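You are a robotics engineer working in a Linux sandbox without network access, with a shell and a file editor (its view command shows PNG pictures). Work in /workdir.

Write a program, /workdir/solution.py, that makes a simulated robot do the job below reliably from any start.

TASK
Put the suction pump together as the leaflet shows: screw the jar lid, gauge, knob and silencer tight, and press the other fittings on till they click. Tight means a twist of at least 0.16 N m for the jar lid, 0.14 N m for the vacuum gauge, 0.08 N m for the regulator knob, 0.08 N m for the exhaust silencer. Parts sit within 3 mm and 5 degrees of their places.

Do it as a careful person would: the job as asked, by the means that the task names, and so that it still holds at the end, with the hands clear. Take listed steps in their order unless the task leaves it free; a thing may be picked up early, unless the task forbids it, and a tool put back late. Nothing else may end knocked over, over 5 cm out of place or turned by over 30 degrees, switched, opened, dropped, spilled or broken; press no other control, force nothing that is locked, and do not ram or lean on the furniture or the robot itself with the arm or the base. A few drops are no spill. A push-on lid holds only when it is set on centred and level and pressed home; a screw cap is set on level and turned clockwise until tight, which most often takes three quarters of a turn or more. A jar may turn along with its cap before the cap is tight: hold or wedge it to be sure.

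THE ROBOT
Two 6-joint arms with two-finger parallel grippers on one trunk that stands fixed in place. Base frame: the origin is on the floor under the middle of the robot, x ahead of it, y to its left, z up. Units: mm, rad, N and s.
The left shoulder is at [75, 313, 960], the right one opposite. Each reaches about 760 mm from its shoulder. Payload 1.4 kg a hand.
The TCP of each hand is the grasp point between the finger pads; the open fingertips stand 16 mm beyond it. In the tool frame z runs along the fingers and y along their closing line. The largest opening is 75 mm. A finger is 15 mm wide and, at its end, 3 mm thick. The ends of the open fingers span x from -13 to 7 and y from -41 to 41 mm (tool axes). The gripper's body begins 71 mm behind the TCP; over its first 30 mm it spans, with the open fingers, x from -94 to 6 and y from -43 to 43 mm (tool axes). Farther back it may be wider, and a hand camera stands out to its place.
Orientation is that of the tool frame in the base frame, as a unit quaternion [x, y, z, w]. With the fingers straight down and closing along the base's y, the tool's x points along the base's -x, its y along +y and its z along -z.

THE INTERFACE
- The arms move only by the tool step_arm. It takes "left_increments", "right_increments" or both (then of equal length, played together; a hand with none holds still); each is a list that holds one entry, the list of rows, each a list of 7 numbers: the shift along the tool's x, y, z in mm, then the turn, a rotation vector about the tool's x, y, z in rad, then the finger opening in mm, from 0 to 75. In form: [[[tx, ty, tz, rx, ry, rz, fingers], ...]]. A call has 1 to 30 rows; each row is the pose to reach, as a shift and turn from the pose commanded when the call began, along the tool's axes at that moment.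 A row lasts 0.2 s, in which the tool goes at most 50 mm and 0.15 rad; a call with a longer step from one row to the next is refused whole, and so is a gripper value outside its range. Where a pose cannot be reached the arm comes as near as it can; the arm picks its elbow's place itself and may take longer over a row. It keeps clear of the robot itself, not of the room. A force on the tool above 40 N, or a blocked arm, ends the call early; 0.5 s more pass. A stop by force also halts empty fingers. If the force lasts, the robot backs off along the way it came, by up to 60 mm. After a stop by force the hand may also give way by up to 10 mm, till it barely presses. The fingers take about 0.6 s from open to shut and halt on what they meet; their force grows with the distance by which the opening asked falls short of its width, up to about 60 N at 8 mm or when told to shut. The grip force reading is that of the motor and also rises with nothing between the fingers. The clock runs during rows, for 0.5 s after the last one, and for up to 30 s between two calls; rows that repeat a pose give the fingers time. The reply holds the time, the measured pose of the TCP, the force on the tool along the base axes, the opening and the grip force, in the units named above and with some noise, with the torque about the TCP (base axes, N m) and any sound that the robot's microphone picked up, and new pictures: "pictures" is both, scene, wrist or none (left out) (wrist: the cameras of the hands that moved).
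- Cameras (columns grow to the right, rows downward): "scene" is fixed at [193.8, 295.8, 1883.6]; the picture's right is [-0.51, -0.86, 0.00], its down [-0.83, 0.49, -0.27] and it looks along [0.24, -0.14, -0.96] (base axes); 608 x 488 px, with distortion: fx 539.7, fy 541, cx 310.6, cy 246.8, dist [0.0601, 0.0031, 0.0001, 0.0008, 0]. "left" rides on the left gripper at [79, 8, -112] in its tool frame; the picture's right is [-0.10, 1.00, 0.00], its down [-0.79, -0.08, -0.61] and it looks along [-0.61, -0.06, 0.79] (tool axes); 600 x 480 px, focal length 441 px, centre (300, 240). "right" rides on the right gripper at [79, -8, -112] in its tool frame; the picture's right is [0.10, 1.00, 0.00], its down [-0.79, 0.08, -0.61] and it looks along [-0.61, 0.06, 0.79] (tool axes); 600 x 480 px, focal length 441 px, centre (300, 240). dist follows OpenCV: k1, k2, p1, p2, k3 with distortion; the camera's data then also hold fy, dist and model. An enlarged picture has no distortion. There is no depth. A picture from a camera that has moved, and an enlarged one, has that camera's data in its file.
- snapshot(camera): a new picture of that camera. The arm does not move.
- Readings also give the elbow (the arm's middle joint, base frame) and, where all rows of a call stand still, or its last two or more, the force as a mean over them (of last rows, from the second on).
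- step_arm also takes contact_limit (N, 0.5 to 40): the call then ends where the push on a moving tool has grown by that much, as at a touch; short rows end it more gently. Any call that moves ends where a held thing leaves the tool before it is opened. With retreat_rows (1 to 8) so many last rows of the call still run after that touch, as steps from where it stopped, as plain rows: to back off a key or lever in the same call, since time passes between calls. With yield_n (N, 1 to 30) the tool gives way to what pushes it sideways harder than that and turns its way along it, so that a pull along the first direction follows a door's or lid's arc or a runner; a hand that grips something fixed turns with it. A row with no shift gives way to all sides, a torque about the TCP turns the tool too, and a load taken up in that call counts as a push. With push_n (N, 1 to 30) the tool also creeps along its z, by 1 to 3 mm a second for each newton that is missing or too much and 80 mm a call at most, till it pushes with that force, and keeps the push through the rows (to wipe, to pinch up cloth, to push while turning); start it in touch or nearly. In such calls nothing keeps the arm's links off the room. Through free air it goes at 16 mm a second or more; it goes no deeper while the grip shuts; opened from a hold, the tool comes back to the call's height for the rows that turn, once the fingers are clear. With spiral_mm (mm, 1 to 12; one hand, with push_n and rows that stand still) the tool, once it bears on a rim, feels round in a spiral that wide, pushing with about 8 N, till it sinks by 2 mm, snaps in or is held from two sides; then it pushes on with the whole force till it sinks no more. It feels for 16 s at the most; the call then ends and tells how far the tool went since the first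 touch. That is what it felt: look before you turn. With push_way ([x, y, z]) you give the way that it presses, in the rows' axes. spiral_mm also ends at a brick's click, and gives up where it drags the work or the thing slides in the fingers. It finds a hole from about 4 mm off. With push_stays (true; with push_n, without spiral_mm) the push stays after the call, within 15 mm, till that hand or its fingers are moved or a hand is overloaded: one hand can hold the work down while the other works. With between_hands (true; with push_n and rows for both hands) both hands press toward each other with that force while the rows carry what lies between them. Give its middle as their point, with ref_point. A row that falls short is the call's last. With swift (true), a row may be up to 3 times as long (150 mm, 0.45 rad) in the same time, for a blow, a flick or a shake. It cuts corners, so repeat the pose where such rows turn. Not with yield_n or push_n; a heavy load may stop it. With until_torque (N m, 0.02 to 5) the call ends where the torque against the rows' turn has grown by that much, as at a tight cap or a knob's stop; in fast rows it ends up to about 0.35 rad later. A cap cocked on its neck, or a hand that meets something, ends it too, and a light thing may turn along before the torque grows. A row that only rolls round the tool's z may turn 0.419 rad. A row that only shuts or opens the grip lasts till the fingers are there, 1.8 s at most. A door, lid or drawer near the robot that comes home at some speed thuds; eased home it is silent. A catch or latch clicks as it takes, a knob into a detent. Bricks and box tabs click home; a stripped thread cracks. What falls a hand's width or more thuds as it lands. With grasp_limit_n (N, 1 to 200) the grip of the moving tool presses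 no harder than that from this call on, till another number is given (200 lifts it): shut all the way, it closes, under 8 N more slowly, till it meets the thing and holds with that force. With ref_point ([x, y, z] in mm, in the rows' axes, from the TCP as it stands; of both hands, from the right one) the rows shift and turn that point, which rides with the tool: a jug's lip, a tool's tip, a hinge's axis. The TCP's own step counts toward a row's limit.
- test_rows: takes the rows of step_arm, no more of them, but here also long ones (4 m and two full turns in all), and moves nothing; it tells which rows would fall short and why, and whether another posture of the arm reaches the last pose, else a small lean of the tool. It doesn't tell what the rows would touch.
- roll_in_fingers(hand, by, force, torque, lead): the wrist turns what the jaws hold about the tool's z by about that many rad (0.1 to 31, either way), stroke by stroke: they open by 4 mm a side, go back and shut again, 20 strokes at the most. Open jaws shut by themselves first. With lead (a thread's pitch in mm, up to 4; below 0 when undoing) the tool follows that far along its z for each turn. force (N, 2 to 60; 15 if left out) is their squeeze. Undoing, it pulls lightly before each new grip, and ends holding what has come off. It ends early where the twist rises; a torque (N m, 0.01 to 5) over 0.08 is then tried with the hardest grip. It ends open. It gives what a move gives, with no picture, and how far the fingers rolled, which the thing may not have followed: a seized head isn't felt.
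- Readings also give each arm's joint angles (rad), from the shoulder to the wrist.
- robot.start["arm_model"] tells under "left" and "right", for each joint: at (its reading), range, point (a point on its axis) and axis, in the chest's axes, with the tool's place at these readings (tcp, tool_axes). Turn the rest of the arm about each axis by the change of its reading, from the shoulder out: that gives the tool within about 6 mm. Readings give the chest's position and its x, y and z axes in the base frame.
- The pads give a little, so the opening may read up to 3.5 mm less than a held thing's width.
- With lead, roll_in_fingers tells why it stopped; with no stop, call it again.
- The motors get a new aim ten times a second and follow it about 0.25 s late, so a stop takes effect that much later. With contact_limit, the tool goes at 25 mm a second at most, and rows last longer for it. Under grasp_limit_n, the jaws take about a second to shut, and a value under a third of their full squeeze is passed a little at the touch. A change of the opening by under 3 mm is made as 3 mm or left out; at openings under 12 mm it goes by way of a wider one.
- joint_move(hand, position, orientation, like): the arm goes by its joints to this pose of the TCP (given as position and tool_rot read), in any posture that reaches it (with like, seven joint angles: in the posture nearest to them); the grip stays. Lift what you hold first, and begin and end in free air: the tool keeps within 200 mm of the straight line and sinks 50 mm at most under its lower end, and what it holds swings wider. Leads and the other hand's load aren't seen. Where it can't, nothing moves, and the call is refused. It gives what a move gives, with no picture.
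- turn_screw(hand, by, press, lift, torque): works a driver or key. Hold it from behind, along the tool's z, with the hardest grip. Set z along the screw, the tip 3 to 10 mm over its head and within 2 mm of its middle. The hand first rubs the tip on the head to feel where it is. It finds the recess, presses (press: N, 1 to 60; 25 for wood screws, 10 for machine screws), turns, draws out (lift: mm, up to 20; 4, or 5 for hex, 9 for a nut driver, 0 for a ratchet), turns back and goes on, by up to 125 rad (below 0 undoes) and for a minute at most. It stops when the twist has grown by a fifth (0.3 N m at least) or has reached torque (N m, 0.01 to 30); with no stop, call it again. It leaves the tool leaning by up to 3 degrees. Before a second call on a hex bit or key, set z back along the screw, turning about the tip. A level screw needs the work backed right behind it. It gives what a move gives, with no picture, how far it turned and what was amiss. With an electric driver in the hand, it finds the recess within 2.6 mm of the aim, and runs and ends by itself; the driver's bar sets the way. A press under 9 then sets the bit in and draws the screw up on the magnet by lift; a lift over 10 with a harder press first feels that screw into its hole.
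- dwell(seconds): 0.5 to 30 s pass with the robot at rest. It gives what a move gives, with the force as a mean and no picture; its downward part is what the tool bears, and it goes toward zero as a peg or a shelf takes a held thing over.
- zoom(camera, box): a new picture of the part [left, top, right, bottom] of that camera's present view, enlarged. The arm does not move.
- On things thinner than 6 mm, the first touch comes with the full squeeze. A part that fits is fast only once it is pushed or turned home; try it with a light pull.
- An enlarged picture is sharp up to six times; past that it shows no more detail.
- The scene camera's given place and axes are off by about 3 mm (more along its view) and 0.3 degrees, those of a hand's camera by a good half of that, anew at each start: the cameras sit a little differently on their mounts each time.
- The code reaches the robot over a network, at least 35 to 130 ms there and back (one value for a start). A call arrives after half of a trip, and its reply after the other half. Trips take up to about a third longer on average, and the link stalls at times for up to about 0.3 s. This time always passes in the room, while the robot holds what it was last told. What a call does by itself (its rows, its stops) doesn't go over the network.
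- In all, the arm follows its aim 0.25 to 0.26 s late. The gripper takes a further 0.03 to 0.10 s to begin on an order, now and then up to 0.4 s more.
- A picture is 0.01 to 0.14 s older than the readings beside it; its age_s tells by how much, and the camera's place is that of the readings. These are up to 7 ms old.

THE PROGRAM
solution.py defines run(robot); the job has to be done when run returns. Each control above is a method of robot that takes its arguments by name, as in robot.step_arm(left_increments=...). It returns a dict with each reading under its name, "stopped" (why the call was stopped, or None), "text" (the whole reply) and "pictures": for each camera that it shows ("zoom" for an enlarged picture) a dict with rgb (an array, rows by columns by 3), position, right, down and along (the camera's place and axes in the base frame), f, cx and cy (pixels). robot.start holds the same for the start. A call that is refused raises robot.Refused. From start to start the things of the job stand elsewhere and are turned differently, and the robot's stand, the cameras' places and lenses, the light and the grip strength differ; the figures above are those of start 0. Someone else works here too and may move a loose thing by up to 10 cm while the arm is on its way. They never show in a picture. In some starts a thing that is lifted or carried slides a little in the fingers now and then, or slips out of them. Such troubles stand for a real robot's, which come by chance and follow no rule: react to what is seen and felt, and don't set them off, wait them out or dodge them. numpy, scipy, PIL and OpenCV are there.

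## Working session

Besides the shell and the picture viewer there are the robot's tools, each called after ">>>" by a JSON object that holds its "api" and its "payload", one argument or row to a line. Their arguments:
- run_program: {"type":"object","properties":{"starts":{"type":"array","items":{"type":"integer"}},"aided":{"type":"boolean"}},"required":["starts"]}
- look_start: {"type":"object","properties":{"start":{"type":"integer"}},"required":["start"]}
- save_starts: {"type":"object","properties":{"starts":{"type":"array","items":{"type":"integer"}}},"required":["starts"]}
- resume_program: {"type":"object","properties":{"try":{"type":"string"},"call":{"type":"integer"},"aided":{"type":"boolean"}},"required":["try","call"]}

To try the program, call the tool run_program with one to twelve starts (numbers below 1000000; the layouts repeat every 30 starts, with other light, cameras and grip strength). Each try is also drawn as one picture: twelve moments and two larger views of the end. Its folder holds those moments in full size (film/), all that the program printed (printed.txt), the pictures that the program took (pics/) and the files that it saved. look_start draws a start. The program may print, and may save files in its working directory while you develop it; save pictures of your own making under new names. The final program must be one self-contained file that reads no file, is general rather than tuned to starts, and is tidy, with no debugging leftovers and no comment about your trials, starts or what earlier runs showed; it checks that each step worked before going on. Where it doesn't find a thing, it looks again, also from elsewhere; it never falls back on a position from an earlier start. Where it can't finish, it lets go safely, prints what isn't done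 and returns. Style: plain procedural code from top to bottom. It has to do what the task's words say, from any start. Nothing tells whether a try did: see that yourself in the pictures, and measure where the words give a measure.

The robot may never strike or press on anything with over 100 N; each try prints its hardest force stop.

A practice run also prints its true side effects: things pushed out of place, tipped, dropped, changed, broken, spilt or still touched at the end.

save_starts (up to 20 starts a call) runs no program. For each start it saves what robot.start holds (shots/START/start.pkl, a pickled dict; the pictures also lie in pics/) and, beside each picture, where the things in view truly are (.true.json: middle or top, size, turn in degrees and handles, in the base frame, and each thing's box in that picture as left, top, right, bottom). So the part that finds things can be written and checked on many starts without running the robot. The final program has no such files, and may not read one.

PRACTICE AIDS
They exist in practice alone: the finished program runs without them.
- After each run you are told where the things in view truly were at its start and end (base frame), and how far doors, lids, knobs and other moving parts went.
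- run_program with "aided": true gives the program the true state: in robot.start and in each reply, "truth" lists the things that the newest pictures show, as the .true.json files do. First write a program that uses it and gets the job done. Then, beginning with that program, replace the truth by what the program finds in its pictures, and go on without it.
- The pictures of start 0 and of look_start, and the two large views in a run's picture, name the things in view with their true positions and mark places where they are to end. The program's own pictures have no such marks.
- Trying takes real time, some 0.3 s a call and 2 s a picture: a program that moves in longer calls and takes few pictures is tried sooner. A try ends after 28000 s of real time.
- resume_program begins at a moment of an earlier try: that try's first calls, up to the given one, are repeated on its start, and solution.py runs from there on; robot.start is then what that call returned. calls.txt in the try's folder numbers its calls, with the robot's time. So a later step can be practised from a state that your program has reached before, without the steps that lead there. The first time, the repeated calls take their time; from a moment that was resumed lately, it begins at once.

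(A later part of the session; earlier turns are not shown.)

```bash
cd /workdir; sed -n 1,260p src/g_hands.py
```

```text
# ---------------------------------------------------------------- looking closely

IN_HAND = (1, 0.3, 1, 0.006, 0.008, 0.006)
SLID = (8, 0.5, 8, 0.03, 0.3, 0.03)
OFFERED = (5, 5, 5, 0.02, 0.02, 0.02)
UNTOUCHED = (3.5, 3.5, 0.3, 0.004, 0.004, 0.06)
SEATED = (1, 1, 3, 0.02, 0.02, 0.05)
TURNING = (0.7, 0.7, 0.7, 0.005, 0.005, 0.2)


def anchors():
    """The things whose places are sure, with how far each may still be off."""
    return {**dict.fromkeys(LANDMARKS, SETTLED), **dict.fromkeys(world["fitted"], FIXED)}


def refit(name, view):
    """Fits a held part to a view where it was, or as having slid or swung in the fingers if that is clearly better."""
    was, pivot = pose_of(name), pose_of(parent_of(name)) @ pose(None, PAD)
    near = best_of(name, [was], [view], IN_HAND, MEDIUM)
    trials = [(max(near + 0.08, KINDS[name]["proof"] - 0.05), world["things"][name])]
    for angle in [0] if name == "ball" else np.linspace(-0.6, 0.6, 7):
        share = best_of(name, [pivot @ pose(rot_y(angle)) @ inverse(pivot) @ was], [view], SLID, WIDE)
        slip = difference(pose_of(name) @ inverse(was) @ pivot, pivot)
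        trials.append((share - length(slip * (0.006, 0.006, 0.006, 0.45, 0.45, 0.45)), world["things"][name]))
    world["things"][name] = max(trials, key=lambda trial: trial[0])[1]


def doubt(name):
    """Calls for a search for a thing that doesn't show, unless one has just borne its place out."""
    place = middle_of(name)
    if length(world["doubted"].get(name, 0) - place) > 8:
        world["doubted"][name] = world["lost"][name] = place
        raise Setback(f"the {name} doesn't show where it was")


def look(hand):
    """Takes a picture, and corrects by it the pose of the arm and of what it holds."""
    view = snap(hand)
    if held_by(hand):
        refit(held_by(hand), view)
    pump = pose_of("pump")
    support = fit([view], anchors(), SCATTERED)
    shares, counts = np.array([support[name] for name in ["pump"] + world["fitted"]]).T
    if counts.sum() > 100 and shares @ counts < 0.2 * counts.sum():
        put("pump", pump)
        doubt("pump")
    arms[hand]["error"] = view["error"]
    return view


def look_round(place, distances=(260, 380)):
    """Pictures of whatever is at a place from several sides, by the hand that is busy or else the nearer one."""
    hand, views = min(HANDS, key=lambda each: 0 if held_by(each) else length(shoulder(each) - place)), []
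    column = np.array([[(*place[:2], floor_height(place) + height, 5)] for height in range(30, 220, 10)])
    point = column[np.argmax(clearance(column) > 0), 0, :3]
    clear_away(OTHER[hand])
    for _ in range(4):
        look_from_elsewhere(hand, point, views, None if held_by(hand) else 75, distances)
    return views


def settle(views, moved):
    """Fits views to the pump and the trays, finding anew any that isn't where it was. Returns whether the pump shows well."""
    for name, (share, count) in fit(copies(views), dict.fromkeys(LANDMARKS, FIXED)).items():
        if name == moved or (count > 100 and share < 0.7 * KINDS[name]["proof"]):
            poses = [T for T in guesses(name, views)[:3]
                     if name == "pump" or length(difference(T, pose_of(name)) * (1, 1, 1, 0, 0, 100)) < 150]
            best_of(name, [pose_of(name)] + poses, views, STANDING, WIDEST)
    share, count = fit(views, anchors())["pump"]
    return share * count > KINDS["pump"]["proof"] * max(count, 300)


def find_again(name, views):
    """Searches views for a lost part, first at its seat. Returns whether it was found."""
    work, seat = JOBS[name], seat_poses(name)[0]
    put(name, seat)
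    near = best_views(views, middle_of(name), 4)
    poses = [shifted(seat, work[height] * UP) for height in ("rest", "entry")]
    if len(near) > 1 and best_of(name, poses, near, TUMBLED, WIDE[1:]) > KINDS[name]["proof"] + 0.08:
        if name == "gasket" and length(offset_of(name) * (1, 1, 0.4)) < 4:
            put(name, seat)
            pass_to(name, work["on"])
        if length(offset_of(name)[:2]) < 15:
            return True
    find_fallen(name, views)
    return name in world["things"]


def turns_up(name, views):
    pump_shows = settle(views, name)
    return find_again(name, views) if name in PARTS else pump_shows


def search(name):
    """Looks for a thing round the place where it was last and then all over the table, each time also round a likely spot."""
    if name in PARTS:
        world["things"].pop(name, None)
    views, world["unseen top"] = [], TABLE_Z + (100 if name in PARTS else 190)
    try:
        for where in ("last place", "likely spot", "everywhere", "likely spot"):
            if where == "everywhere":
                for hand in HANDS:
                    clear_away(OTHER[hand])
                    views += scan(hand)
            elif name in world["lost"]:
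                views += look_round(world["lost"].pop(name))
            else:
                continue
            if views and turns_up(name, views):
                return
    finally:
        world["unseen top"] = TABLE_Z - 60


# ---------------------------------------------------------------- fine moves

LANDING = np.array([0.002, 0.004, 0.004, 0.003, 0.003, 0.003])


def trim(hand, goal, point, weights):
    """Brings the tool nearer to a goal pose with as few joints as will do, while friction holds the others."""
    arm, offset, stuck = arms[hand], pose(None, apply(inverse(goal), point)), np.zeros(6)
    weights = np.array(weights)
    for _ in range(4):
        here, before = tool_pose(arm), arm["q"]
        miss = weights * difference(goal @ offset, here @ offset)
        effects = weights[:, None] * jacobian(hand, true_joints(hand), offset[:3, 3])
        options = [(miss @ miss - 0.6, None)]
        for count in (1, 2, 3, 4):
            for joints in map(list, combinations(range(6), count)):
                step = np.zeros(6)
                step[joints] = np.linalg.lstsq(effects[:, joints], miss, rcond=None)[0]
                options.append((((effects @ step - miss) ** 2).sum() + ((effects * LANDING)[:, joints] ** 2).sum() / 2, step))
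        step = min(options, key=lambda option: option[0])[1]
        if step is None:
            return
        lead = np.sign(step) * (1 + 0.25 * np.maximum(stuck * np.sign(step), 0))
        drive(hand, [holding(hand, before + step, lead)] * 2)
        stuck += np.sign(step) * (np.abs(arm["q"] - before) < 0.4 * np.abs(step))


def bear(hand, force):
    """Makes the arm, where it is, push down with a force."""
    arm = arms[hand]
    arm["push"] = -force * UP
    goal = holding(hand, arm["q"])
    drive(hand, np.vstack([np.linspace(arm["command"], goal, 4)[1:], goal]))


def clear_away(hand):
    if length(true_joints(hand) - PARKED) > 0.3:
        travel(hand, PARKED, rest=0)


# ---------------------------------------------------------------- taking and letting go


def roomy_opening(T, name, width, slack):
    """The widest useful opening at which the fingers keep clear of other things."""
    openings = np.minimum(width + np.linspace(slack, 10, 4), 75)
    balls = np.array([carried(T, hand_balls(opening)) for opening in openings])
    gaps = clearance(balls + (0, 0, 9, 0), [name], 5) + clearance(balls, [name], 0)
    return float(openings[np.argmax(gaps + openings / 12)])


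def approach(hand, name, index):
    """Brings the open hand to just short of a grasp, and looks."""
    goal, place = pose_of(name) @ grasps_of(name)[index], JOBS[name]["holds"][index[0]]
    slack = 14 if parent_of(name) in HANDS else place["slack"]
    travel(hand, joints_at(hand, backed(goal)), roomy_opening(goal, name, place["width"], slack))
    return look(hand)


def take(hand, name, index):
    """Closes a hand, which has approached a part, on it; a little farther back if the fingers catch more than that."""
    arm, grasp, place = arms[hand], grasps_of(name)[index], JOBS[name]["holds"][index[0]]
    goal, wide = pose_of(name) @ grasp, arm["grip"]
    goal = backed(goal, np.clip(-0.5 - clearance(carried(goal, hand_balls(wide)), [name]), 0, SHALLOWER))
    glide(hand, [backed(goal, 30), goal])
    if length(difference(goal, tool_pose(arm))[:3]) > 12:
        raise Setback("something is in the hand's way")
    for back in (0, 2, 4):
        if back:
            set_grip(hand, wide)
        trim(hand, backed(goal, back), apply(goal, PAD), (0.6, 0.6, 1.2 if name == "ball" else 0.6, 20, 20, 20))
        held = inverse(tool_pose(arm)) @ pose_of(name)
        set_grip(hand, 0, JOBS[name]["squeeze"])
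        if arm["opening"] < place["width"] + 2.4:
            break
    if not -5 < arm["opening"] - place["width"] < 2.4:
        raise Setback(f"the fingers closed to {arm['opening']:.0f} mm, which isn't its width")
    centre = apply(held, place["frame"][:3, 3])
    squared = pose(swing(held[:3, :3] @ grasp[:3, 1], np.array([0, 1.0, 0])), centre * (1, 0, 1))
    put(name, squared @ shifted(held, -centre), hand)
    arm["hold"] = place


def withdraw(hand):
    """Backs the hand off, or lifts it if it holds something, as far as it gains room by that."""
    T = tool_pose(arms[hand])
    ways = np.array([shifted(T, way * UP) if held_by(hand) else backed(T, way) for way in (60, 50, 40, 30, 15)])
    ways = ways[joint_room(hand, joints_at(hand, ways)) > -0.02]
    if len(ways):
        glide(hand, [ways[np.rint(arm_clearance(hand, joints_at(hand, ways)) / 4).argmax()]], 16, rest=2)


def let_go(hand, name, slack=20):
    set_grip(hand, roomy_opening(tool_pose(arms[hand]), name, arms[hand]["opening"] + 2, slack))
    withdraw(hand)


def offset_of(name):
    """Where a part is in relation to its seat."""
    return pose_of(name)[:3, 3] - seat_poses(name)[0][:3, 3]


def leave_on_seat(hand, name, T):
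    """Lets go of a part that is in its seat, turned about as pose T is."""
    seat = min(seat_poses(name), key=lambda seat: length(difference(seat, T)[3:]))
    put(name, shifted(seat, -46 * UP if name == "ball" else 0))
    pass_to(name, JOBS[name]["on"])
    world["lost"].pop(name, None)
    let_go(hand, name)


def lift(hand, height):
    """Lifts a held part by a height, and clear of its seat if it is in there; one that holds fast there is left."""
    name, T = held_by(hand), tool_pose(arms[hand])
    seated = length(offset_of(name)[:2]) < 15
    height = max(height, seated * (JOBS[name]["entry"] + 16 - offset_of(name)[2]))
    glide(hand, [shifted(T, height * UP)], rest=2)
    if seated and tool_pose(arms[hand])[2, 3] - T[2, 3] < 0.4 * height:
        bear(hand, 0)
        leave_on_seat(hand, name, pose_of(name))
        raise Setback("it holds fast in its seat")


def tray_comes_along(hand, name, T):
    """Whether a picture shows that a tray has risen with the part that was lifted from pose T."""
    tray = min(TRAYS, key=lambda tray: length(middle_of(tray) - T[:3, 3]))
    view, resting = snap(hand), pose_of(tray)
    stayed = best_of(tray, [resting], [view], OFFERED, MEDIUM)
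    risen = best_of(tray, [pose_of(name) @ inverse(T) @ resting], [view], OFFERED, MEDIUM)
    put(tray, resting)
    return risen > stayed


def check_place(name, view):
    """Corrects a loose part's pose by a view: by a little, or by more if that is clearly better."""
    was, place = pose_of(name), middle_of(name)
    far, T = best_of(name, [was], [view], RESTING, WIDE[1:]), pose_of(name)
    near = best_of(name, [was], [view], UNTOUCHED, SCATTERED)
    if max(near, far) < 0.7 * KINDS[name]["proof"]:
        put(name, was)
        doubt(name)
    elif far > near + 0.06:
        put(name, T)
    if length(middle_of(name) - place) > 8:
        raise Setback("it has shifted")
```

```bash
cd /workdir; sed -n 260,520p src/g_hands.py
```

```text
        raise Setback("it has shifted")
    world["doubted"].pop(name, None)


def pick(name):
    """Picks a loose part up, after a last look at it."""
    hand, index, world["change"] = choose_grasp(name)
    clear_away(OTHER[hand])
    check_place(name, approach(hand, name, index))
    take(hand, name, index)
    T = pose_of(name)
    lift(hand, 45)
    if pose_of(name)[2, 3] - T[2, 3] < 38 and tray_comes_along(hand, name, T):
        glide(hand, [T @ grasp_on(name)], 8)
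        put(name, T)
        let_go(hand, name)
        raise Setback("it has jammed in its tray")


def bring(hand, name, T):
    """Carries a part to pose T and looks at it there; what doesn't show in the fingers as it should is laid aside."""
    travel(hand, joints_at(hand, T @ grasp_on(name)))
    share, count = fit([look(hand)], {name: FIXED}, (1,), steady=True)[name]
    if count > 20 and share < 0.06:
        lay_aside(hand, name)
        lose(name)
        raise Setback("it doesn't show in the fingers")


def hand_over(hand, name, index, T):
    """Holds a part out at pose T, where the other hand takes it with a grasp."""
    bring(hand, name, T)
    view = approach(OTHER[hand], name, index)
    held = dict(world["things"][name])
    best_of(name, [pose_of(name)], [view], OFFERED, WIDE)
    try:
        take(OTHER[hand], name, index)
    except Setback:
        world["things"][name] = held
        raise
    let_go(hand, name, 10)


def set_down(hand, name, T):
    """Sets a held part down at pose T."""
    travel(hand, joints_at(hand, shifted(T, 35 * UP) @ grasp_on(name)))
    look(hand)
    goal = T @ grasp_on(name)
    glide(hand, [shifted(goal, 8 * UP)], rest=0)
    glide(hand, [shifted(goal, -2 * UP)], 4)
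    put(name, resting_pose(name, T[:3, :3], middle_of(name)))
    let_go(hand, name)


def change_grasp(hand, name):
    """Passes a part that can't be fitted as it is held to the other hand, or stands it where it can be taken anew."""
    seats = {each: seat_costs(each, name) for each in HANDS}
    for way in sorted(CHANGES, key=lambda way: way != world["change"]):
        plan = plan_change(way, hand, name, grasp_on(name), arms[hand]["hold"]["width"], seats)
        if plan:
            world["change"] = None
            index, T = plan
            return set_down(hand, name, T) if index is None else hand_over(hand, name, index, T)
    lay_aside(hand, name)


def lay_aside(hand, name):
    """Lays a held part on a free place: so that it rests there, or else with the hand coming straight down."""
    grasp = grasp_on(name)
    for R in ways_to_rest(name, grasp) + [DOWN @ grasp[:3, :3].T]:
        T = plan_setting_down(hand, name, grasp, arms[hand]["opening"], R)
        if T is not None:
            return set_down(hand, name, T)
    raise Setback("there is no free place for it")


def tow_pump():
    """Pulls the pump a little nearer by one of its sockets or studs, and finds it anew."""
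    hand, index, way = plan_towing()
    clear_away(OTHER[hand])
    approach(hand, "pump", index)
    T = pose_of("pump")
    take(hand, "pump", index)
    put("pump", T)
    world["lost"]["pump"] = middle_of("pump")
    begun, hinges, _ = chain(hand, true_joints(hand))
    arms[hand]["push"] = 20 * unit(hinges[3] - begun[:3, 3])
    glide(hand, [shifted(tool_pose(arms[hand]), 1.15 * way)], 3)
    bear(hand, 0)
    put("pump", shifted(T, (forward(hand, true_joints(hand)) - begun)[:3, 3] * (1, 1, 0)))
    let_go(hand, "pump")
    search("pump")


# ---------------------------------------------------------------- putting on

# The growth of torque (N m) that means tight, and the squeeze times width (N mm) that makes the pads slip at about twice that.
TIGHT, TWIST = 0.3, 1250


def tool_over(name, seat, height, yaw=0.0):
    return shifted(seat_poses(name)[seat], height * UP) @ pose(rot_z(yaw)) @ grasp_on(name)


def clicked():
    return "snap" in world["heard"]


def lower(hand, name, seat, height, aside, pace):
    """Lets a held part down to a height over its seat, with a little twist to and fro if a sliding fit sticks."""
    glide(hand, [shifted(tool_over(name, seat, height), aside)], pace)
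    if JOBS[name]["way"] == "set" and offset_of(name)[2] > height + 8:
        glide(hand, [shifted(tool_over(name, seat, height, yaw), aside) for yaw in (0.07, -0.07, 0)], 5)


def lead_in(hand, name, seat, aside):
    """Holds a part just over its seat, looks, and lets it down gently. Returns whether it went in."""
    way, entry, rest = (JOBS[name][key] for key in ("way", "entry", "rest"))
    glide(hand, [tool_over(name, seat, entry + 16), tool_over(name, seat, entry + 5)], rest=2)
    look(hand)
    keyed = KINDS[name]["period"] and way != "screw"
    goal = shifted(tool_over(name, seat, entry + 5), aside)
    trim(hand, goal, pose_of(name)[:3, 3], (1.3, 1.3, 0.2, 35, 35, 55 if keyed else 1))
    if way == "set":
        lower(hand, name, seat, entry - 16, aside, 4)
        if offset_of(name)[2] > entry - 5:
            return False
    lower(hand, name, seat, rest - 4, aside, 7 if way == "set" else 4)
    return length(offset_of(name)[:2]) < 8 and offset_of(name)[2] < max(entry + 1, rest + 2)


def push_down(hand, forces, done):
    """Pushes down harder and harder, until that is done or the arm no longer bears up."""
    for force in np.unique(np.minimum(forces, hardest_push(hand, true_joints(hand)))):
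        bear(hand, force)
        if done() or not 0.5 * force - 5 < arms[hand]["force"][2] < 33:
            break
    bear(hand, 0)


def press_home(hand, name):
    """Pushes a held part down till it clicks or is at the bottom of its seat. Returns whether it went home."""
    if JOBS[name]["way"] == "set":
        push_down(hand, (11, 19, 28), lambda: offset_of(name)[2] < 1)
        return abs(offset_of(name)[2]) < 4
    if not clicked():
        set_grip(hand, 0)
        push_down(hand, (7, 14, 20, 25, 30, 34, 38), clicked)
    return clicked()


def tamp(name):
    """Presses a ring that lies on its seat home with the tips of half-open fingers. Returns the hand that did so."""
    hand, grasp = plan_tamping(name, 36)
    clear_away(OTHER[hand])
    travel(hand, joints_at(hand, shifted(pose_of(name) @ grasp, 26 * UP)), 36)
    look(hand)
    T = pose_of(name) @ grasp
    trim(hand, shifted(T, 22 * UP), apply(T, PAD), (0.8, 0.8, 0.2, 10, 10, 1))
    glide(hand, [shifted(T, 3 * UP)], 4)
    for force in (12, 20, 28, 0):
        bear(hand, min(force, hardest_push(hand, true_joints(hand))))
    withdraw(hand)
    return hand


def turn(hand, name, T, angles, pace, rest=0, **options):
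    """Takes the tool round a part's seat, through angles counted clockwise from pose T. Returns whether torque stopped it."""
    centre = pose(None, seat_poses(name)[0][:3, 3])
    poses = centre @ pose(rot_z(-angles)) @ inverse(centre) @ T
    return drive(hand, commands_along(hand, joints_at(hand, poses), pace, rest), **options)


def grip_anew(hand, name):
    """Opens the fingers so that a part in its seat can right itself, and closes them again."""
    T = pose_of(name)
    set_grip(hand, min(arms[hand]["opening"] + 8, 75))
    set_grip(hand, 0, JOBS[name]["squeeze"])
    put(name, pose(swing(T[:3, 2], UP) @ T[:3, :3], T[:3, 3]))
    pass_to(name, hand)


def start_thread(hand, name, seat):
    """Turns a part on to its thread under a light push. Returns whether it then withstands a light pull."""
    arm, T = arms[hand], shifted(tool_over(name, seat, 0), offset_of(name))
    costs = pose_costs(hand, seat_poses(name) @ grasp_on(name), arm["opening"], [name], 2)
    arm["push"] = -4 * UP
    turn(hand, name, T, np.linspace(0.05, STEP * np.clip(stroke_lengths(costs)[seat], 1, 3), 8), 25, until_torque=TIGHT)
    arm["push"] = 0 * UP
    if JOBS[name]["on"] == "pump":
        T = tool_pose(arm)
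        glide(hand, [shifted(T, 9 * UP)], 5)
        if tool_pose(arm)[2, 3] - T[2, 3] > 5:
            return False
    bear(hand, 0)
    return True


def insert(hand, name, seat):
    """Lets a part into its seat and presses it home or starts its thread; if that fails, again a little to the side."""
    way = JOBS[name]["way"]
    for k in range(5):
        aside = rot_z(2.4 * k) @ (np.sqrt(max(k - 1, 0)), 0, 0)
        if lead_in(hand, name, seat, aside) or clicked():
            if way == "screw" and k > 0 and offset_of(name)[2] < JOBS[name]["rest"] + 2:
                grip_anew(hand, name)
            if name == "wand" and offset_of(name)[2] < 9:
                return trim(hand, tool_over(name, seat, 2), pose_of(name)[:3, 3], (1, 1, 0.5, 50, 50, 1))
            if way == "lay" or (start_thread(hand, name, seat) if way == "screw" else press_home(hand, name)):
                return
        if way == "screw" or k == 4:
            lift(hand, 22)
    world["change"] = CHANGES[0]
    raise Setback("it doesn't go in")


def put_on(hand, name, seat):
    """Brings a held part to its seat, puts it in and lets it go. One that has clicked or dropped in counts as put on."""
    work = JOBS[name]
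    bring(hand, name, shifted(seat_poses(name)[seat], (work["entry"] + 22) * UP))
    world["heard"] = ""
    try:
        insert(hand, name, seat)
    except Setback:
        if not clicked() and (held_by(hand) or work["way"] in ("screw", "press")):
            raise
    leave_on_seat(hand, name, seat_poses(name)[seat])


def tighten(name):
    """Screws a started part down stroke by stroke, until two strokes running end at the torque of a tight thread."""
    hand, index, angle = plan_strokes(name)
    arm, width = arms[hand], JOBS[name]["holds"][0]["width"]
    clear_away(OTHER[hand])
    approach(hand, name, index)
    T, wide, stops = shifted(pose_of(name), 2.5 * UP) @ grasps_of(name)[index], min(width + 18, 75), 0
    glide(hand, [backed(T, 30), T])
    for _ in range(int(9 * 2 * np.pi / angle)):
        set_grip(hand, 0, TWIST / width)
        if abs(arm["opening"] - width) > 5:
            lose(name)
            raise Setback("it has come off its thread")
        stopped = turn(hand, name, T, np.linspace(0.05, angle, 30), 25 if stops else 42, until_torque=TIGHT)
        stops = stops + 1 if stopped else 0
        if stops == 2:
            let_go(hand, name)
            return hand
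        set_grip(hand, wide)
        reached = angle / 2 - wrapped(heading(tool_pose(arm) @ inverse(T)) + angle / 2)
        turn(hand, name, T, np.linspace(reached, 0, 30), 70, rest=1, swift=True)
    lose(name)
    raise Setback("it doesn't get tight")
```

```bash
cd /workdir; cat src/h_main.py; cat src/e_survey.py
```

```text
# ---------------------------------------------------------------- the job

# What has to be in place before a part, besides the thing that it sits on.
AFTER = {"lid": ("ball", "gasket"), "pipe": ("lid", "filter")}


def check_ball(hand):
    """Looks down the cage for the ball."""
    mouth = seat_poses("ball")[0][:3, 3]
    goal = viewpoint(hand, mouth, (180, 280), lambda q, sight: sight[:, 2] + 0.01 * np.linalg.norm(q - arms[hand]["q"], axis=1))
    if goal is None:
        raise Setback("the cage can't be looked into")
    travel(hand, goal)
    view = look(hand)
    uv = project(view, apply(inverse(camera_pose(view)), mouth + np.vstack([circle(r, 16) for r in (3, 6, 8)])))
    return (sample(colour_features(view["image"])[..., 0], uv) > 0.25).mean() > 0.08


def shows_on_seat(name, views):
    """Whether views show a part on its seat, and all the way down if neither a click nor a tight thread has told so."""
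    noted, seat = dict(world["things"][name]), pose_of(name)
    share = best_of(name, [seat], views, SEATED, MEDIUM)
    miss = difference(pose_of(name), seat)
    world["things"][name] = noted
    return share > 0.25 and (JOBS[name]["way"] == "screw" or clicked() or (length(miss[:3]) < 3 and length(miss[3:]) < 0.06))


def inspect(name):
    """Pictures of a part on its seat from several sides; of the lid they also tell how far round it has come to rest."""
    views = look_round(middle_of(name), (200, 320))
    settle(views, None)
    if name == "lid":
        best_of(name, seat_poses(name), views, TURNING, NARROW)
        best_of(name, pose_of(name) @ pose(rot_z(np.array([-0.15, 0, 0.15]))), views, TURNING, NARROW * 4)
        put(name, pose(rot_z(heading(world["things"][name]["pose"])), JOBS[name]["at"]), JOBS[name]["on"])
    return views


def check_seat(hand, name):
    """Looks at a part that has been put on, from several sides if one won't do. Returns whether it sits as it should."""
    return (name not in ("lid", "wand") and shows_on_seat(name, [look(hand)])) or shows_on_seat(name, inspect(name))


def finish(name, hand):
    """Tightens or tamps a part that is on its seat if it needs that, and checks it."""
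    if JOBS[name]["way"] == "screw":
        hand = tighten(name)
    if name == "gasket":
        hand = tamp(name)
    if not (check_ball(hand) if name == "ball" else check_seat(hand, name)):
        lose(name)
        raise Setback("it isn't on its seat")
    world["fitted"].append(name)


def recover():
    """Brings both hands back into free air after a setback."""
    for hand in sorted(HANDS, key=lambda each: held_by(each) is not None):
        arm, name = arms[hand], held_by(hand)
        if arm["push"].any():
            bear(hand, 0)
        if not name and arm["grip"] < arm["opening"] - 3:
            set_grip(hand, min(arm["opening"] + 14, 75))
        if name and length(offset_of(name)) < JOBS[name]["entry"] + 10:
            lift(hand, 22)
        if arm_clearance(hand, true_joints(hand)) < 12:
            withdraw(hand)


def advance(name):
    """Takes a part one step further: finds it, picks it up, changes the grasp on it, puts it on or finishes it."""
    holder = parent_of(name)
    if "pump" in world["lost"]:
        search("pump")
    elif name not in world["things"] or name in world["lost"]:
        search(name)
    elif holder is None:
        pick(name)
    elif holder in HANDS:
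        clear_away(OTHER[holder])
        seat = None if world["change"] else best_seat(holder, name)
        if seat is None:
            change_grasp(holder, name)
        else:
            put_on(holder, name, seat)
    else:
        finish(name, min(HANDS, key=lambda hand: length(pose_of(hand)[:3, 3] - middle_of(name))))


def empty_hands():
    """Lays aside what the hands still hold."""
    for hand in HANDS * 3:
        if held_by(hand):
            attempt("making room", clear_away, OTHER[hand])
            if not attempt("laying aside", lay_aside, hand, held_by(hand)):
                attempt("backing off", recover)


def assemble(name):
    searches, world["doubted"] = 0, {}
    for _ in range(24):
        searches = 0 if name in world["things"] else searches + 1
        if name in world["fitted"] or searches > 2:
            return
        if not attempt(name, advance, name):
            attempt("backing off", recover)
            if name == "elbow":
                attempt("lid", inspect, "lid")
    empty_hands()


def run(robot):
    begin(robot)
    if attempt("looking round", survey) or attempt("looking round again", survey):
        for _ in range(5):
            if all_seats_in_reach():
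                break
            if not attempt("pump", tow_pump):
                attempt("backing off", recover)
                attempt("pump", search, "pump")
        for name in PARTS * 2:
            if all(other in ["pump"] + world["fitted"] for other in (JOBS[name]["on"], *AFTER.get(name, ()))):
                assemble(name)
    for hand in HANDS:
        attempt("parking", clear_away, hand)
    missing = [name for name in PARTS if name not in world["fitted"]]
    print("Not fitted: " + ", ".join(missing) if missing else "The pump is assembled.")

# ---------------------------------------------------------------- looking round

# Places of the left hand (x, y, z; yaw, lean and side tilt in degrees) from which its camera scans the table.
SCAN = ((350, 340, 1040, -70, -10, 20), (350, 470, 1040, -50, -10, 20), (350, 530, 1040, -50, -20, 20),
        (500, 450, 1010, -50, -10, 20), (570, 280, 1000, -80, -10, 20), (350, 110, 1030, -100, -20, 20),
        (260, 120, 1000, -30, 0, 0), (330, 200, 1060, -15, 20, 0), (240, 150, 1000, -10, 0, 0), (370, 120, 1010, 30, 0, -10),
        (470, 130, 980, 20, 10, -10), (500, 430, 1010, 70, 10, -10), (340, 370, 1040, 110, -10, -10), (450, 450, 1010, 0, 15, 0))
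SEARCH_ORDER = ("ball", "gasket", "lid", "knob", "wand", "silencer", "elbow", "pipe", "jar", "holster", "cage", "gauge", "filter",
                "handle")


def scan(hand):
    """Pictures of the table from high up; the right arm mirrors the left one."""
    views = []
    for *place, yaw, lean, side in SCAN:
        R = rot_z(np.radians(yaw)) @ rot_y(-np.radians(lean)) @ rot_x(np.radians(side)) @ DOWN
        travel(hand, joints_for("left", pose(R, place)), 75)
        views.append(snap(hand))
    travel(hand, PARKED, rest=0)
    balance_colours(hand, views)
    return views


def calibrate_roughly(hand, views):
    """Sets the wrist's offsets so that the trays' colour falls on the same places in all of a hand's views."""
    cells = np.stack(np.meshgrid(np.arange(150, 750, 9), np.arange(-560, 720, 9), [TABLE_Z + 8]), -1).reshape(-1, 3)
    layers = [np.where(likeness(colour_features(view["image"]), TEAL, 0.02) > 0.5, 1, -1) * view["clear"] for view in views]

    def discord(offsets):
        arms[hand]["calibration"][3:6] = offsets
        votes = np.array([sample(layer, project(view, apply(inverse(camera_pose(view)), cells)))
                          for view, layer in zip(views, layers)])
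        ayes, noes = (votes > 0).sum(0), (votes < 0).sum(0)
        return (ayes * noes).sum() / (ayes * (ayes + noes - 1) + 1e-3).sum() + offsets @ offsets

    discord(minimize(discord, np.zeros(3), method="Nelder-Mead",
                     options={"initial_simplex": 0.06 * np.eye(4, 3) - 0.015, "xatol": 0.002, "fatol": 1}).x)


def find_leaflet(views):
    """Notes where the leaflet stands facing the robot, going by the fine detail of its print."""
    face = np.stack(np.meshgrid(np.linspace(-203, 203, 22), [0], np.linspace(8, 300, 9)), -1)[0]
    face = apply(pose(rot_x(-0.61), (0, -94, TABLE_Z)), face)
    xs, ys = np.arange(300, 1300, 10), np.arange(-600, 800, 10)
    cells, votes = np.stack(np.meshgrid(xs, ys, face[0, :, 2], indexing="ij"), -1), []
    for view in views:
        shade = np.log(view["image"].mean(2) + 12)
        printed = (np.abs(shade - cv2.GaussianBlur(shade, (0, 0), 2)) > 0.025) & (shade > 3.9)
        layer = np.minimum(2 * cv2.GaussianBlur(printed.astype(np.float32), (0, 0), 6), 1) - 0.5
        votes.append(sample(layer * unclaimed(view, ()), project(view, apply(inverse(camera_pose(view)), cells))))
    votes = (np.sum(votes, 0) - 0.2) / (np.count_nonzero(votes, 0) + 1)
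    trials = []
    for yaw in np.radians(np.arange(-120, -59, 3)):
        steps = np.rint(face @ rot_z(yaw).T / 10).astype(int)
        scores = sum(np.roll(votes[..., k], -step[:2], (0, 1)) for column in steps for k, step in enumerate(column))
        i, j = np.unravel_index(scores.argmax(), scores.shape)
        trials.append((scores.max(), pose(rot_z(yaw), (xs[i], ys[j], TABLE_Z))))
    score, T = max(trials, key=lambda trial: trial[0])
    if score > 0:
        put("leaflet", T)
        fit(copies(views), {"leaflet": STANDING}, WIDE, steady=True)


def find_pump(views):
    """Finds the pump and calibrates the arms on it. Returns whether the pictures bear that out."""
    rough = {hand: arms[hand]["calibration"].copy() for hand in HANDS}
    for T in guesses("pump", views)[:3]:
        put("pump", T)
        if fit(copies(views), {"pump": STANDING}, WIDEST, calibrate=True)["pump"][0] > KINDS["pump"]["proof"]:
            return True
        for hand in HANDS:
            arms[hand]["calibration"] = rough[hand].copy()
    return False


def find_landmarks(views):
    """Finds the pump and the trays, and calibrates the arms on them. Returns whether the pictures bear that out."""
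    world["things"].clear()
    trays = guesses("jar tray", views) if find_pump(views) else []
    trays = trays[:1] + [T for T in trays if length(T[:3, 3] - trays[0][:3, 3]) > 250][:1]
    if len(trays) < 2:
        return False
    for name, T in zip(TRAYS, trays):
        best_of(name, [T], views, STANDING, WIDEST[:5])
        best_of(name, [pose_of(name) @ pose(rot_z(yaw)) for yaw in (0, np.pi / 2)], views, STANDING, WIDEST[:5])
    support = fit(views, dict.fromkeys(LANDMARKS, STANDING), WIDE[1:], calibrate=True)
    tell_trays_apart(views)
    return all(support[name][0] > KINDS[name]["proof"] for name in LANDMARKS)


def tell_trays_apart(views):
    """Settles which tray is which, and which way round each lies, by where their sockets show."""
    places = [world["things"].pop(name)["pose"] for name in TRAYS]
    best = {}
    for k, T in enumerate(places):
        for name in TRAYS:
            trials = []
            for turned in (T, T @ pose(rot_z(np.pi))):
                put(name, turned)
                share, count = fit(copies(best_views(views, T[:3, 3], 8)), {name: FIXED}, (1,), steady=True)[name]
                trials.append(((share - 0.25) * count, turned))
            best[name, k] = max(trials, key=lambda trial: trial[0])
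            del world["things"][name]
    order = max(((0, 1), (1, 0)), key=lambda order: sum(best[key][0] for key in zip(TRAYS, order)))
    for name, k in zip(TRAYS, order):
        put(name, best[name, k][1])


def viewpoint(hand, point, distances, cost):
    """The cheapest free posture in which a hand's camera sees a point past the fingers, or None."""
    yaw, lean, side, distance = world["random"].uniform((-2, -0.5, -0.6, distances[0]), (2, 0.9, 0.6, distances[1]), (1500, 4)).T
    offset = point - shoulder(hand)
    R = rot_z(np.arctan2(offset[1], offset[0]) + yaw) @ rot_y(-lean) @ rot_x(side) @ DOWN
    sight = R @ (-0.4, 0, 0.917)
    q = joints_at(hand, pose(R, point - sight * distance[:, None] - R @ mount(hand)[:3, 3]))
    usable = np.flatnonzero((joint_room(hand, q) > 0.04) & (sight[:, 2] < -0.4))
    for k in usable[np.argsort(cost(q[usable], sight[usable]))][:80]:
        line = np.c_[point - sight[k] * np.arange(50, distance[k], 10)[:, None]]
        if arm_clearance(hand, q[k]) > 32 and clearance(np.c_[line, np.zeros(len(line))]) > 8:
            return q[k]
    return None


def look_from_elsewhere(hand, point, views, opening, distances=(200, 380)):
    """Adds a picture of a point, taken in a posture unlike those of the views so far."""
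    earlier = np.array([view["q"] for view in views if view["hand"] == hand] + [PARKED])

    def cost(q, sight):
        return 0.3 * np.linalg.norm(q - arms[hand]["q"], axis=1) - np.linalg.norm((q[:, None] - earlier) * (1, 1, 1, 2, 1.5, 0.5), axis=2).min(1)

    goal = viewpoint(hand, point, distances, cost)
    if goal is not None:
        travel(hand, goal, opening)
        views.append(snap(hand))


def survey():
    """Calibrates the arms and finds the pump, the trays, the leaflet and the parts."""
    for hand in HANDS:
        travel(hand, PARKED, rest=0)
    views = []
    for hand in HANDS:
        own = scan(hand)
        calibrate_roughly(hand, own)
        views += own
    if not find_landmarks(views):
        raise Setback("the pump and the trays were not found")
    world["wall"] = pose_of("jar tray")[1, 3] + 290
    find_leaflet(views)
    found = [name for name in SEARCH_ORDER if find(name, views)]
    world["unseen top"] = TABLE_Z - 60
    for hand in HANDS:
        for opening in (50, 25, 0, 75):
            look_from_elsewhere(hand, middle_of("pump") + 45 * UP, views, opening)
        travel(hand, PARKED, rest=0)
    fit(views, {**dict.fromkeys(LANDMARKS, STANDING), **dict.fromkeys(found, RESTING)}, (6, 3, 1.6, 1, 1), calibrate=True)
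    for name in SEARCH_ORDER:
        if name not in found:
            find(name, views)
    return views
```

```bash
cd /workdir; cat src/d_motion.py
```

```text
# ---------------------------------------------------------------- reach and clearance

TRUNK = np.array([block(165, 435, 790, 890), drum(145, 0, 880), drum(60, 880, 1900), drum(65, 880, 990, 60, 300),
                  drum(65, 880, 990, 60, -300)])


class Setback(Exception):
    """A step didn't go as planned."""


def attempt(what, step, *arguments):
    """Runs a step, and tells of a setback in it. Returns whether there was none."""
    try:
        step(*arguments)
    except (Setback, world["robot"].Refused) as setback:
        print(f"{what}: {setback}")
        return False
    return True


def true_joints(hand):
    return arms[hand]["q"] + joint_error(arms[hand])


def joints_at(hand, T):
    """The true joint angles for a tool pose or a stack of them."""
    return joints_for(hand, inverse(root_error(hand)) @ T)


def joint_room(hand, q):
    """How far true joint angles stay from the limits and from a stretched elbow; negative if out of reach."""
    read = q - arms[hand]["calibration"][OFFSET]
    room = np.minimum(read - JOINT_LOW, JOINT_HIGH - read).min(-1)
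    return np.nan_to_num(np.minimum(room, (read[..., 2] - 0.53) / 2) - 0.03, nan=-1)


def finger_balls():
    """Balls (x, y, z, radius) that fill the finger on the +y side when the hand is shut."""
    sections, balls = np.array(FINGER), []
    for z in (14.5, 11, 7, 2, -4, -11, -19, -28, -38, -49, -58):
        front, back, inner, outer = (np.interp(z, sections[:, 0], sections[:, k]) for k in (1, 2, 3, 4))
        r = max((outer - inner) / 2 + 0.3, 1.5)
        count = int((front - back - 2 * r) / (4 + r)) + 2
        balls += [(x, inner + r, z, r) for x in np.linspace(back + r - 2, front - r, count)]
    return np.array(balls)


FINGER_BALLS = finger_balls()
BODY_BALLS = np.array([(x, y, -79, 14) for x in np.linspace(-88, -5, 5) for y in np.linspace(-32, 32, 4)]
                      + [(-44, 0, z, 34) for z in (-112, -140, -166)] + [(x, 0, -118, 16) for x in (0, 22, 44, 62)]
                      + [(86, y, -121, 21) for y in (-7, 7)], float)


def hand_balls(opening):
    finger = FINGER_BALLS + (0, opening / 2, 0, 0)
    return np.vstack([finger, finger * (1, -1, 1, 1), BODY_BALLS])


def part_balls(name, T):
    """Points on the skin of a part at pose T, as balls of no size."""
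    solid = SHAPES[name]
    skin = np.vstack([solid["a"] + (solid["b"] - solid["a"]) * share for share in np.linspace(0, 1, 10)])
    skin = skin[np.unique(np.rint(skin / max(5, solid["radius"] / 6)), axis=0, return_index=True)[1]]
    return np.c_[apply(T, skin), np.zeros(len(skin))]


def carried(T, balls):
    points = apply(T, balls[:, :3])
    return np.concatenate([points, np.broadcast_to(balls[:, 3:], points.shape[:-1] + (1,))], -1)


def arm_balls(hand, q, at_tool):
    """Balls that fill an arm and the given balls at its tool, for true joint angles or a stack of them."""
    T, hinges, axes = chain(hand, q)
    centres = [hinges[..., k, :] + (hinges[..., k + 1, :] - hinges[..., k, :]) * share
               for k, shares in ((1, (0.5, 0.75, 1)), (2, (0.2, 0.4, 0.6, 0.8, 1))) for share in shares]
    centres += [hinges[..., 4, :] + axes[..., 4, :] * side for side in (-45, 60)]
    links = apply(root_error(hand), np.stack(centres, -2))
    links = np.concatenate([links, np.full(links.shape[:-1] + (1,), 45.0)], -1)
    return np.concatenate([links, carried(root_error(hand) @ T, at_tool)], -2)


def bulk_distance(bulk, points):
    beyond = np.abs(points[..., None, :] - bulk[:, :3]) - bulk[:, 3:6]
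    x, y, z = beyond[..., 0] + bulk[:, 6], beyond[..., 1] + bulk[:, 6], beyond[..., 2]
    flat = np.hypot(np.maximum(x, 0), np.maximum(y, 0)) + np.minimum(np.maximum(x, y), 0) - bulk[:, 6]
    return (np.hypot(np.maximum(flat, 0), np.maximum(z, 0)) + np.minimum(np.maximum(flat, z), 0)).min(-1)


def gap_to(balls, name, T, most=60.0):
    """The least distance of each set of balls from a thing at pose T, or most if that is less."""
    solid = SHAPES[name]
    local = apply(inverse(T), balls[..., :3])
    near = (np.abs(local - solid["middle"]) < solid["corners"].max(0) - solid["middle"] + most + balls[..., 3:]).all(-1)
    gaps = np.full(near.shape, float(most))
    gaps[near] = bulk_distance(solid["bulk"], local[near]) - balls[near][:, 3]
    return np.minimum(gaps.min(-1), most)


def clearance(balls, without=(), most=60.0):
    """The least distance of each set of balls from the table, the wall on its left and the things on it."""
    gaps = np.minimum((np.minimum(balls[..., 2] - TABLE_Z, world["wall"] - balls[..., 1]) - balls[..., 3]).min(-1), most)
    for name in world["things"]:
        if name not in without and parent_of(name) not in HANDS:
            gaps = np.minimum(gaps, gap_to(balls, name, pose_of(name), most))
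    return gaps


def trunk_gap(balls):
    """How far an arm's balls keep from the robot's trunk, from the forearm on."""
    return (bulk_distance(TRUNK, balls[..., 4::2, :3]) - balls[..., 4::2, 3]).min(-1)


def gap_between(balls, others):
    squares = (balls[..., :3] ** 2).sum(-1)[..., None] + (others[:, :3] ** 2).sum(-1) - 2 * balls[..., :3] @ others[:, :3].T
    return (np.sqrt(np.maximum(squares, 0)) - balls[..., 3:] - others[:, 3]).min((-1, -2))


def held_by(hand):
    return next((name for name in world["things"] if parent_of(name) == hand), None)


def lose(name):
    """Forgets a part that is no longer where it was, but for the place to look first."""
    world["lost"][name] = middle_of(name)
    del world["things"][name]


def laden_balls(hand):
    """The hand as it is, with what it holds."""
    name, balls = held_by(hand), hand_balls(arms[hand]["opening"])
    return np.vstack([balls, part_balls(name, world["things"][name]["pose"])]) if name else balls


def arm_clearance(hand, q):
    """Each posture's distance from things, from the trunk and from the other arm."""
    balls = arm_balls(hand, q, laden_balls(hand))
    other = arm_balls(OTHER[hand], true_joints(OTHER[hand]), laden_balls(OTHER[hand])[::2])
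    unseen = (balls[..., 2] - balls[..., 3]).min(-1) - world["unseen top"]
    return np.minimum.reduce([clearance(balls), gap_between(balls, other), trunk_gap(balls) + 15, unseen])


# ---------------------------------------------------------------- moving the arms

STIFFNESS = np.array([80.0, 80, 80, 10, 10, 10])
# How far a joint trails its command through friction, and how much that and its droop grow with the weight's lever.
FRICTION = np.array([0.0065, 0.009, 0.0085, 0.012, 0.0115, 0.012])
BINDING = np.array([0, 0.068, 0.024, 0.028, 0.12, 0])
DROOP = np.array([0, 0.022, 0.008, 0.014, 0.095, 0])
BACK_AND_ON = np.array([[-1], [1]])
DRAG = np.array([0.3, 0.3, 0.3, 0.75, 0.75, 0.75])
SWEEP = np.array([20, 20, 16, 9, 7, 5])
PARKED = np.array([-0.9, -0.15, 1.8, 1.4, np.pi / 2, 0.0])


def take_in(reply):
    for hand, arm in arms.items():
        q = np.delete(reply[hand + "_joint angles"], 2)
        levers = jacobian(hand, q)[:3]
        q += levers.T @ np.linalg.solve(levers @ levers.T + 4e4 * np.eye(3), reply[hand + "_position"] - forward(hand, q)[:3, 3])
        arm["lag"] = np.clip(arm["lag"] + (q - arm.get("q", q)) / 0.004, -1, 1)
        arm.update(q=q, levers=weight_levers(hand, q), opening=reply[hand + "_opening"],
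                   force=np.array(reply.get(hand + "_mean force", reply[hand + "_wrist_force"])))
    world["heard"] += " ".join(line for line in reply["text"].splitlines() if line.startswith("heard"))
    return reply


def rest_here(hand):
    """Makes the arm's present pose its commanded one."""
    arm = arms[hand]
    q = np.clip(arm["q"], JOINT_LOW + 0.01, JOINT_HIGH - 0.01)
    T = forward(hand, q)
    arm.update(command=q, push=np.zeros(3))
    try:
        take_in(world["robot"].joint_move(hand=hand, position=T[:3, 3].tolist(), like=np.insert(q, 2, 0).tolist(),
                                          orientation=Rotation.from_matrix(T[:3, :3]).as_quat().tolist()))
    except world["robot"].Refused as refusal:
        print(f"The {hand} arm keeps its last command: {refusal}")


def strides(hand, path):
    """The size of each step between joint vectors: the tool's shift in mm, or what its or a joint's turn is worth."""
    T = forward(hand, path)
    turns = rot_vector(T[1:, :3, :3] @ np.swapaxes(T[:-1, :3, :3], 1, 2))
    return np.maximum.reduce([np.linalg.norm(np.diff(T[:, :3, 3], axis=0), axis=1), 310 * np.linalg.norm(turns, axis=1),
                              200 * np.abs(np.diff(path, axis=0)).max(1)])


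def drive(hand, commands, opening=None, **options):
    """Sends the motors through joint commands, one row each unless a step is too long; half-way the opening may change.

    Returns whether a torque limit among the options ended the move.
    """
    arm = arms[hand]
    path = np.vstack([arm["command"], np.clip(commands, JOINT_LOW + (0, 0, 0.3, 0, 0, 0) + 0.005, JOINT_HIGH - 0.005)])
    counts = (strides(hand, path) / (115 if options.get("swift") else 45)).astype(int) + 1
    path = np.vstack([np.linspace(a, b, n + 1)[1:] for a, b, n in zip(path, path[1:], counts)])
    grips = np.full(len(path), float(arm["grip"]))
    if opening is not None:
        arm["grip"] = grips[len(path) // 2:] = opening
    for piece in np.array_split(np.arange(len(path)), (len(path) + 29) // 30):
        steps = inverse(forward(hand, arm["command"])) @ forward(hand, path[piece])
        rows = np.c_[steps[:, :3, 3], rot_vector(steps[:, :3, :3]), grips[piece]]
        reply = take_in(world["robot"].step_arm(**{hand + "_increments": [rows.tolist()]}, **options))
        arm["command"], stopped = path[piece[-1]], reply["stopped"]
        if stopped:
            for each in HANDS:
                rest_here(each)
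            if "left the tool" in stopped and held_by(hand):
                lose(held_by(hand))
            if "torque" not in stopped:
                raise Setback(f"the {hand} arm was {stopped}")
            return True
        if held_by(hand) and arm["opening"] < arm["hold"]["width"] / 2 - 1:
            lose(held_by(hand))
            raise Setback("it has slipped out of the fingers")
        if "out of reach" in reply["text"]:
            rest_here(hand)
            break
    return False


def friction(hand, q):
    """How far each joint's command has to lead in order to turn it back, and on."""
    levers = weight_levers(hand, q)
    levers[1] -= 0.6 * levers[2]
    return arms[hand]["friction"] + BACK_AND_ON * BINDING * np.abs(levers) - DROOP * levers


def holding(hand, q, lead=0):
    """The command under which an arm at q keeps up its push and is about to turn each joint back (-1) or on (1)."""
    back, on = friction(hand, q)
    load = jacobian(hand, q + joint_error(arms[hand]), PAD)[:3].T @ arms[hand]["push"] / 1000 / STIFFNESS
    return q + load + (on + back) / 2 + (on - back) / 2 * lead


def commands_along(hand, path, pace, rest):
    """Commands that follow true joint angles at pace mm a row, leading each joint by its friction and drag."""
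    arm = arms[hand]
    if joint_room(hand, path).min() < -0.15:
        raise Setback(f"the way is out of the {hand} arm's reach")
    path = np.vstack([arm["q"], path - joint_error(arm)])
    path = np.vstack([path[0]] + [np.linspace(a, b, 7)[1:] for a, b in zip(path, path[1:])])
    clock = np.r_[0, np.cumsum(strides(hand, path) / pace + 1e-9)]
    speed = np.r_[0.5, np.ones(int(clock[-1])), 0.6, 0.2]
    times = np.r_[0, np.cumsum(speed)] / speed.sum() * clock[-1]
    path = np.stack([np.interp(times, clock, column) for column in path.T], 1)
    rates = np.gradient(np.vstack([path, path[-1]]), axis=0)
    lead, commands = np.zeros(6), []
    for k in range(1, len(path)):
        lead = np.clip(lead + (path[k] - path[k - 1]) / 0.002, -1, 1)
        commands.append(holding(hand, path[k], lead) + DRAG * rates[k])
    arm["lead"] = lead
    return commands + [holding(hand, path[-1], lead)] * rest


def glide(hand, poses, pace=12.0, rest=1):
    """Moves the tool along straight lines through the poses."""
    path, here = [], tool_pose(arms[hand])
    for T in poses:
        step = difference(T, here)
        count = int(max(length(step[:3]) / 8, length(step[3:]) / 0.05)) + 1
        path += [nudged(here, step * (k + 1) / count) for k in range(count)]
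        here = T
    drive(hand, commands_along(hand, joints_at(hand, np.array(path)), pace, rest))


def is_free(hand, a, b, ends):
    """Whether the way from one posture to another keeps 28 mm clear, or near a route's ends as clear as these are."""
    path = np.linspace(a, b, int(np.abs(b - a) @ SWEEP) + 3)
    for part in (path[1::5], path):
        places = forward(hand, part)[:, :3, 3]
        needed = np.minimum(28, np.min([gap - 2 + 0.2 * np.linalg.norm(places - end, axis=1) for end, gap in ends], 0))
        if (arm_clearance(hand, part) < needed).any():
            return False
    return not held_by(hand) or places[:, 0].min() > min(260, *(end[0] - 10 for end, _ in ends))


def route(hand, goal):
    """Joint waypoints to a goal, from two trees of free ways that grow about the straight one until they meet."""
    start, random = true_joints(hand), world["random"]
    ends = [(forward(hand, q)[:3, 3], arm_clearance(hand, q)) for q in (start, goal)]
    if is_free(hand, start, goal, ends):
        return [goal]
    trees = [[[start]], [[goal]]]
    for attempt in range(1600):
        aside = random.normal(size=6) * (0.4, 0.4, 0.5, 0.6, 0.5, 0.4) - (0, 0.4, 0, 0, 0, 0)
        aim = np.clip(start + (goal - start) * random.uniform() + (0.1 + attempt / 700) * aside, JOINT_LOW + 0.12, JOINT_HIGH - 0.12)
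        ways = [min(tree, key=lambda way: np.abs(way[-1] - aim) @ SWEEP) for tree in trees]
        grown, other = ways[attempt % 2], ways[1 - attempt % 2]
        via = grown[-1] + (aim - grown[-1]) * random.uniform(0.2, 1)
        if joint_room(hand, via) > 0 and is_free(hand, grown[-1], via, ends):
            trees[attempt % 2].append(grown + [via])
            if is_free(hand, via, other[-1], ends):
                return shortened(hand, ways[0] + [via] + ways[1][::-1], ends)
    raise Setback(f"no free way for the {hand} arm")


def shortened(hand, way, ends):
    """The waypoints after the first that can't be left out."""
    if len(way) == 1:
        return []
    farthest = next(k for k in range(len(way) - 1, 0, -1) if k == 1 or is_free(hand, way[0], way[k], ends))
    return [way[farthest]] + shortened(hand, way[farthest:], ends)


def travel(hand, goal, opening=None, rest=2):
    """Brings an arm to true joint angles round what is in the way, and learns its friction from where it stops."""
    arm = arms[hand]
    arm["opening"] = max(arm["opening"], opening or 0)
    path = np.array(route(hand, goal))
    arm["error"] = np.zeros(6)
    drive(hand, commands_along(hand, path, 38, rest), opening)
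    if np.abs(true_joints(hand) - goal).max() > 0.1:
        raise Setback(f"the {hand} arm didn't get where it was sent")
    surprise = np.clip(arm["command"] - arm["q"] - friction(hand, arm["q"]), -0.012, 0.012)
    arm["friction"] += 0.05 * rest * (arm["lead"] == BACK_AND_ON) * surprise


def set_grip(hand, opening, force=200):
    arms[hand]["grip"] = opening
    drive(hand, [arms[hand]["command"]], grasp_limit_n=force)


def snap(hand):
    return make_view(hand, world["robot"].snapshot(camera=hand)["pictures"][hand])


def begin(robot):
    world.update(robot=robot, things={}, fitted=[], lost={}, doubted={}, change=None, heard="", wall=630, random=np.random.default_rng(0))
    world["unseen top"] = TABLE_Z + 160
    for hand in HANDS:
        arms[hand] = {"hand": hand, "calibration": np.zeros(len(CALIBRATION_SPREAD)), "gain": np.ones(3, np.float32),
                      "error": np.zeros(6), "lag": np.zeros(6), "friction": BACK_AND_ON * FRICTION, "grip": 75}
    take_in(robot.start)
    for hand in HANDS:
        rest_here(hand)
```

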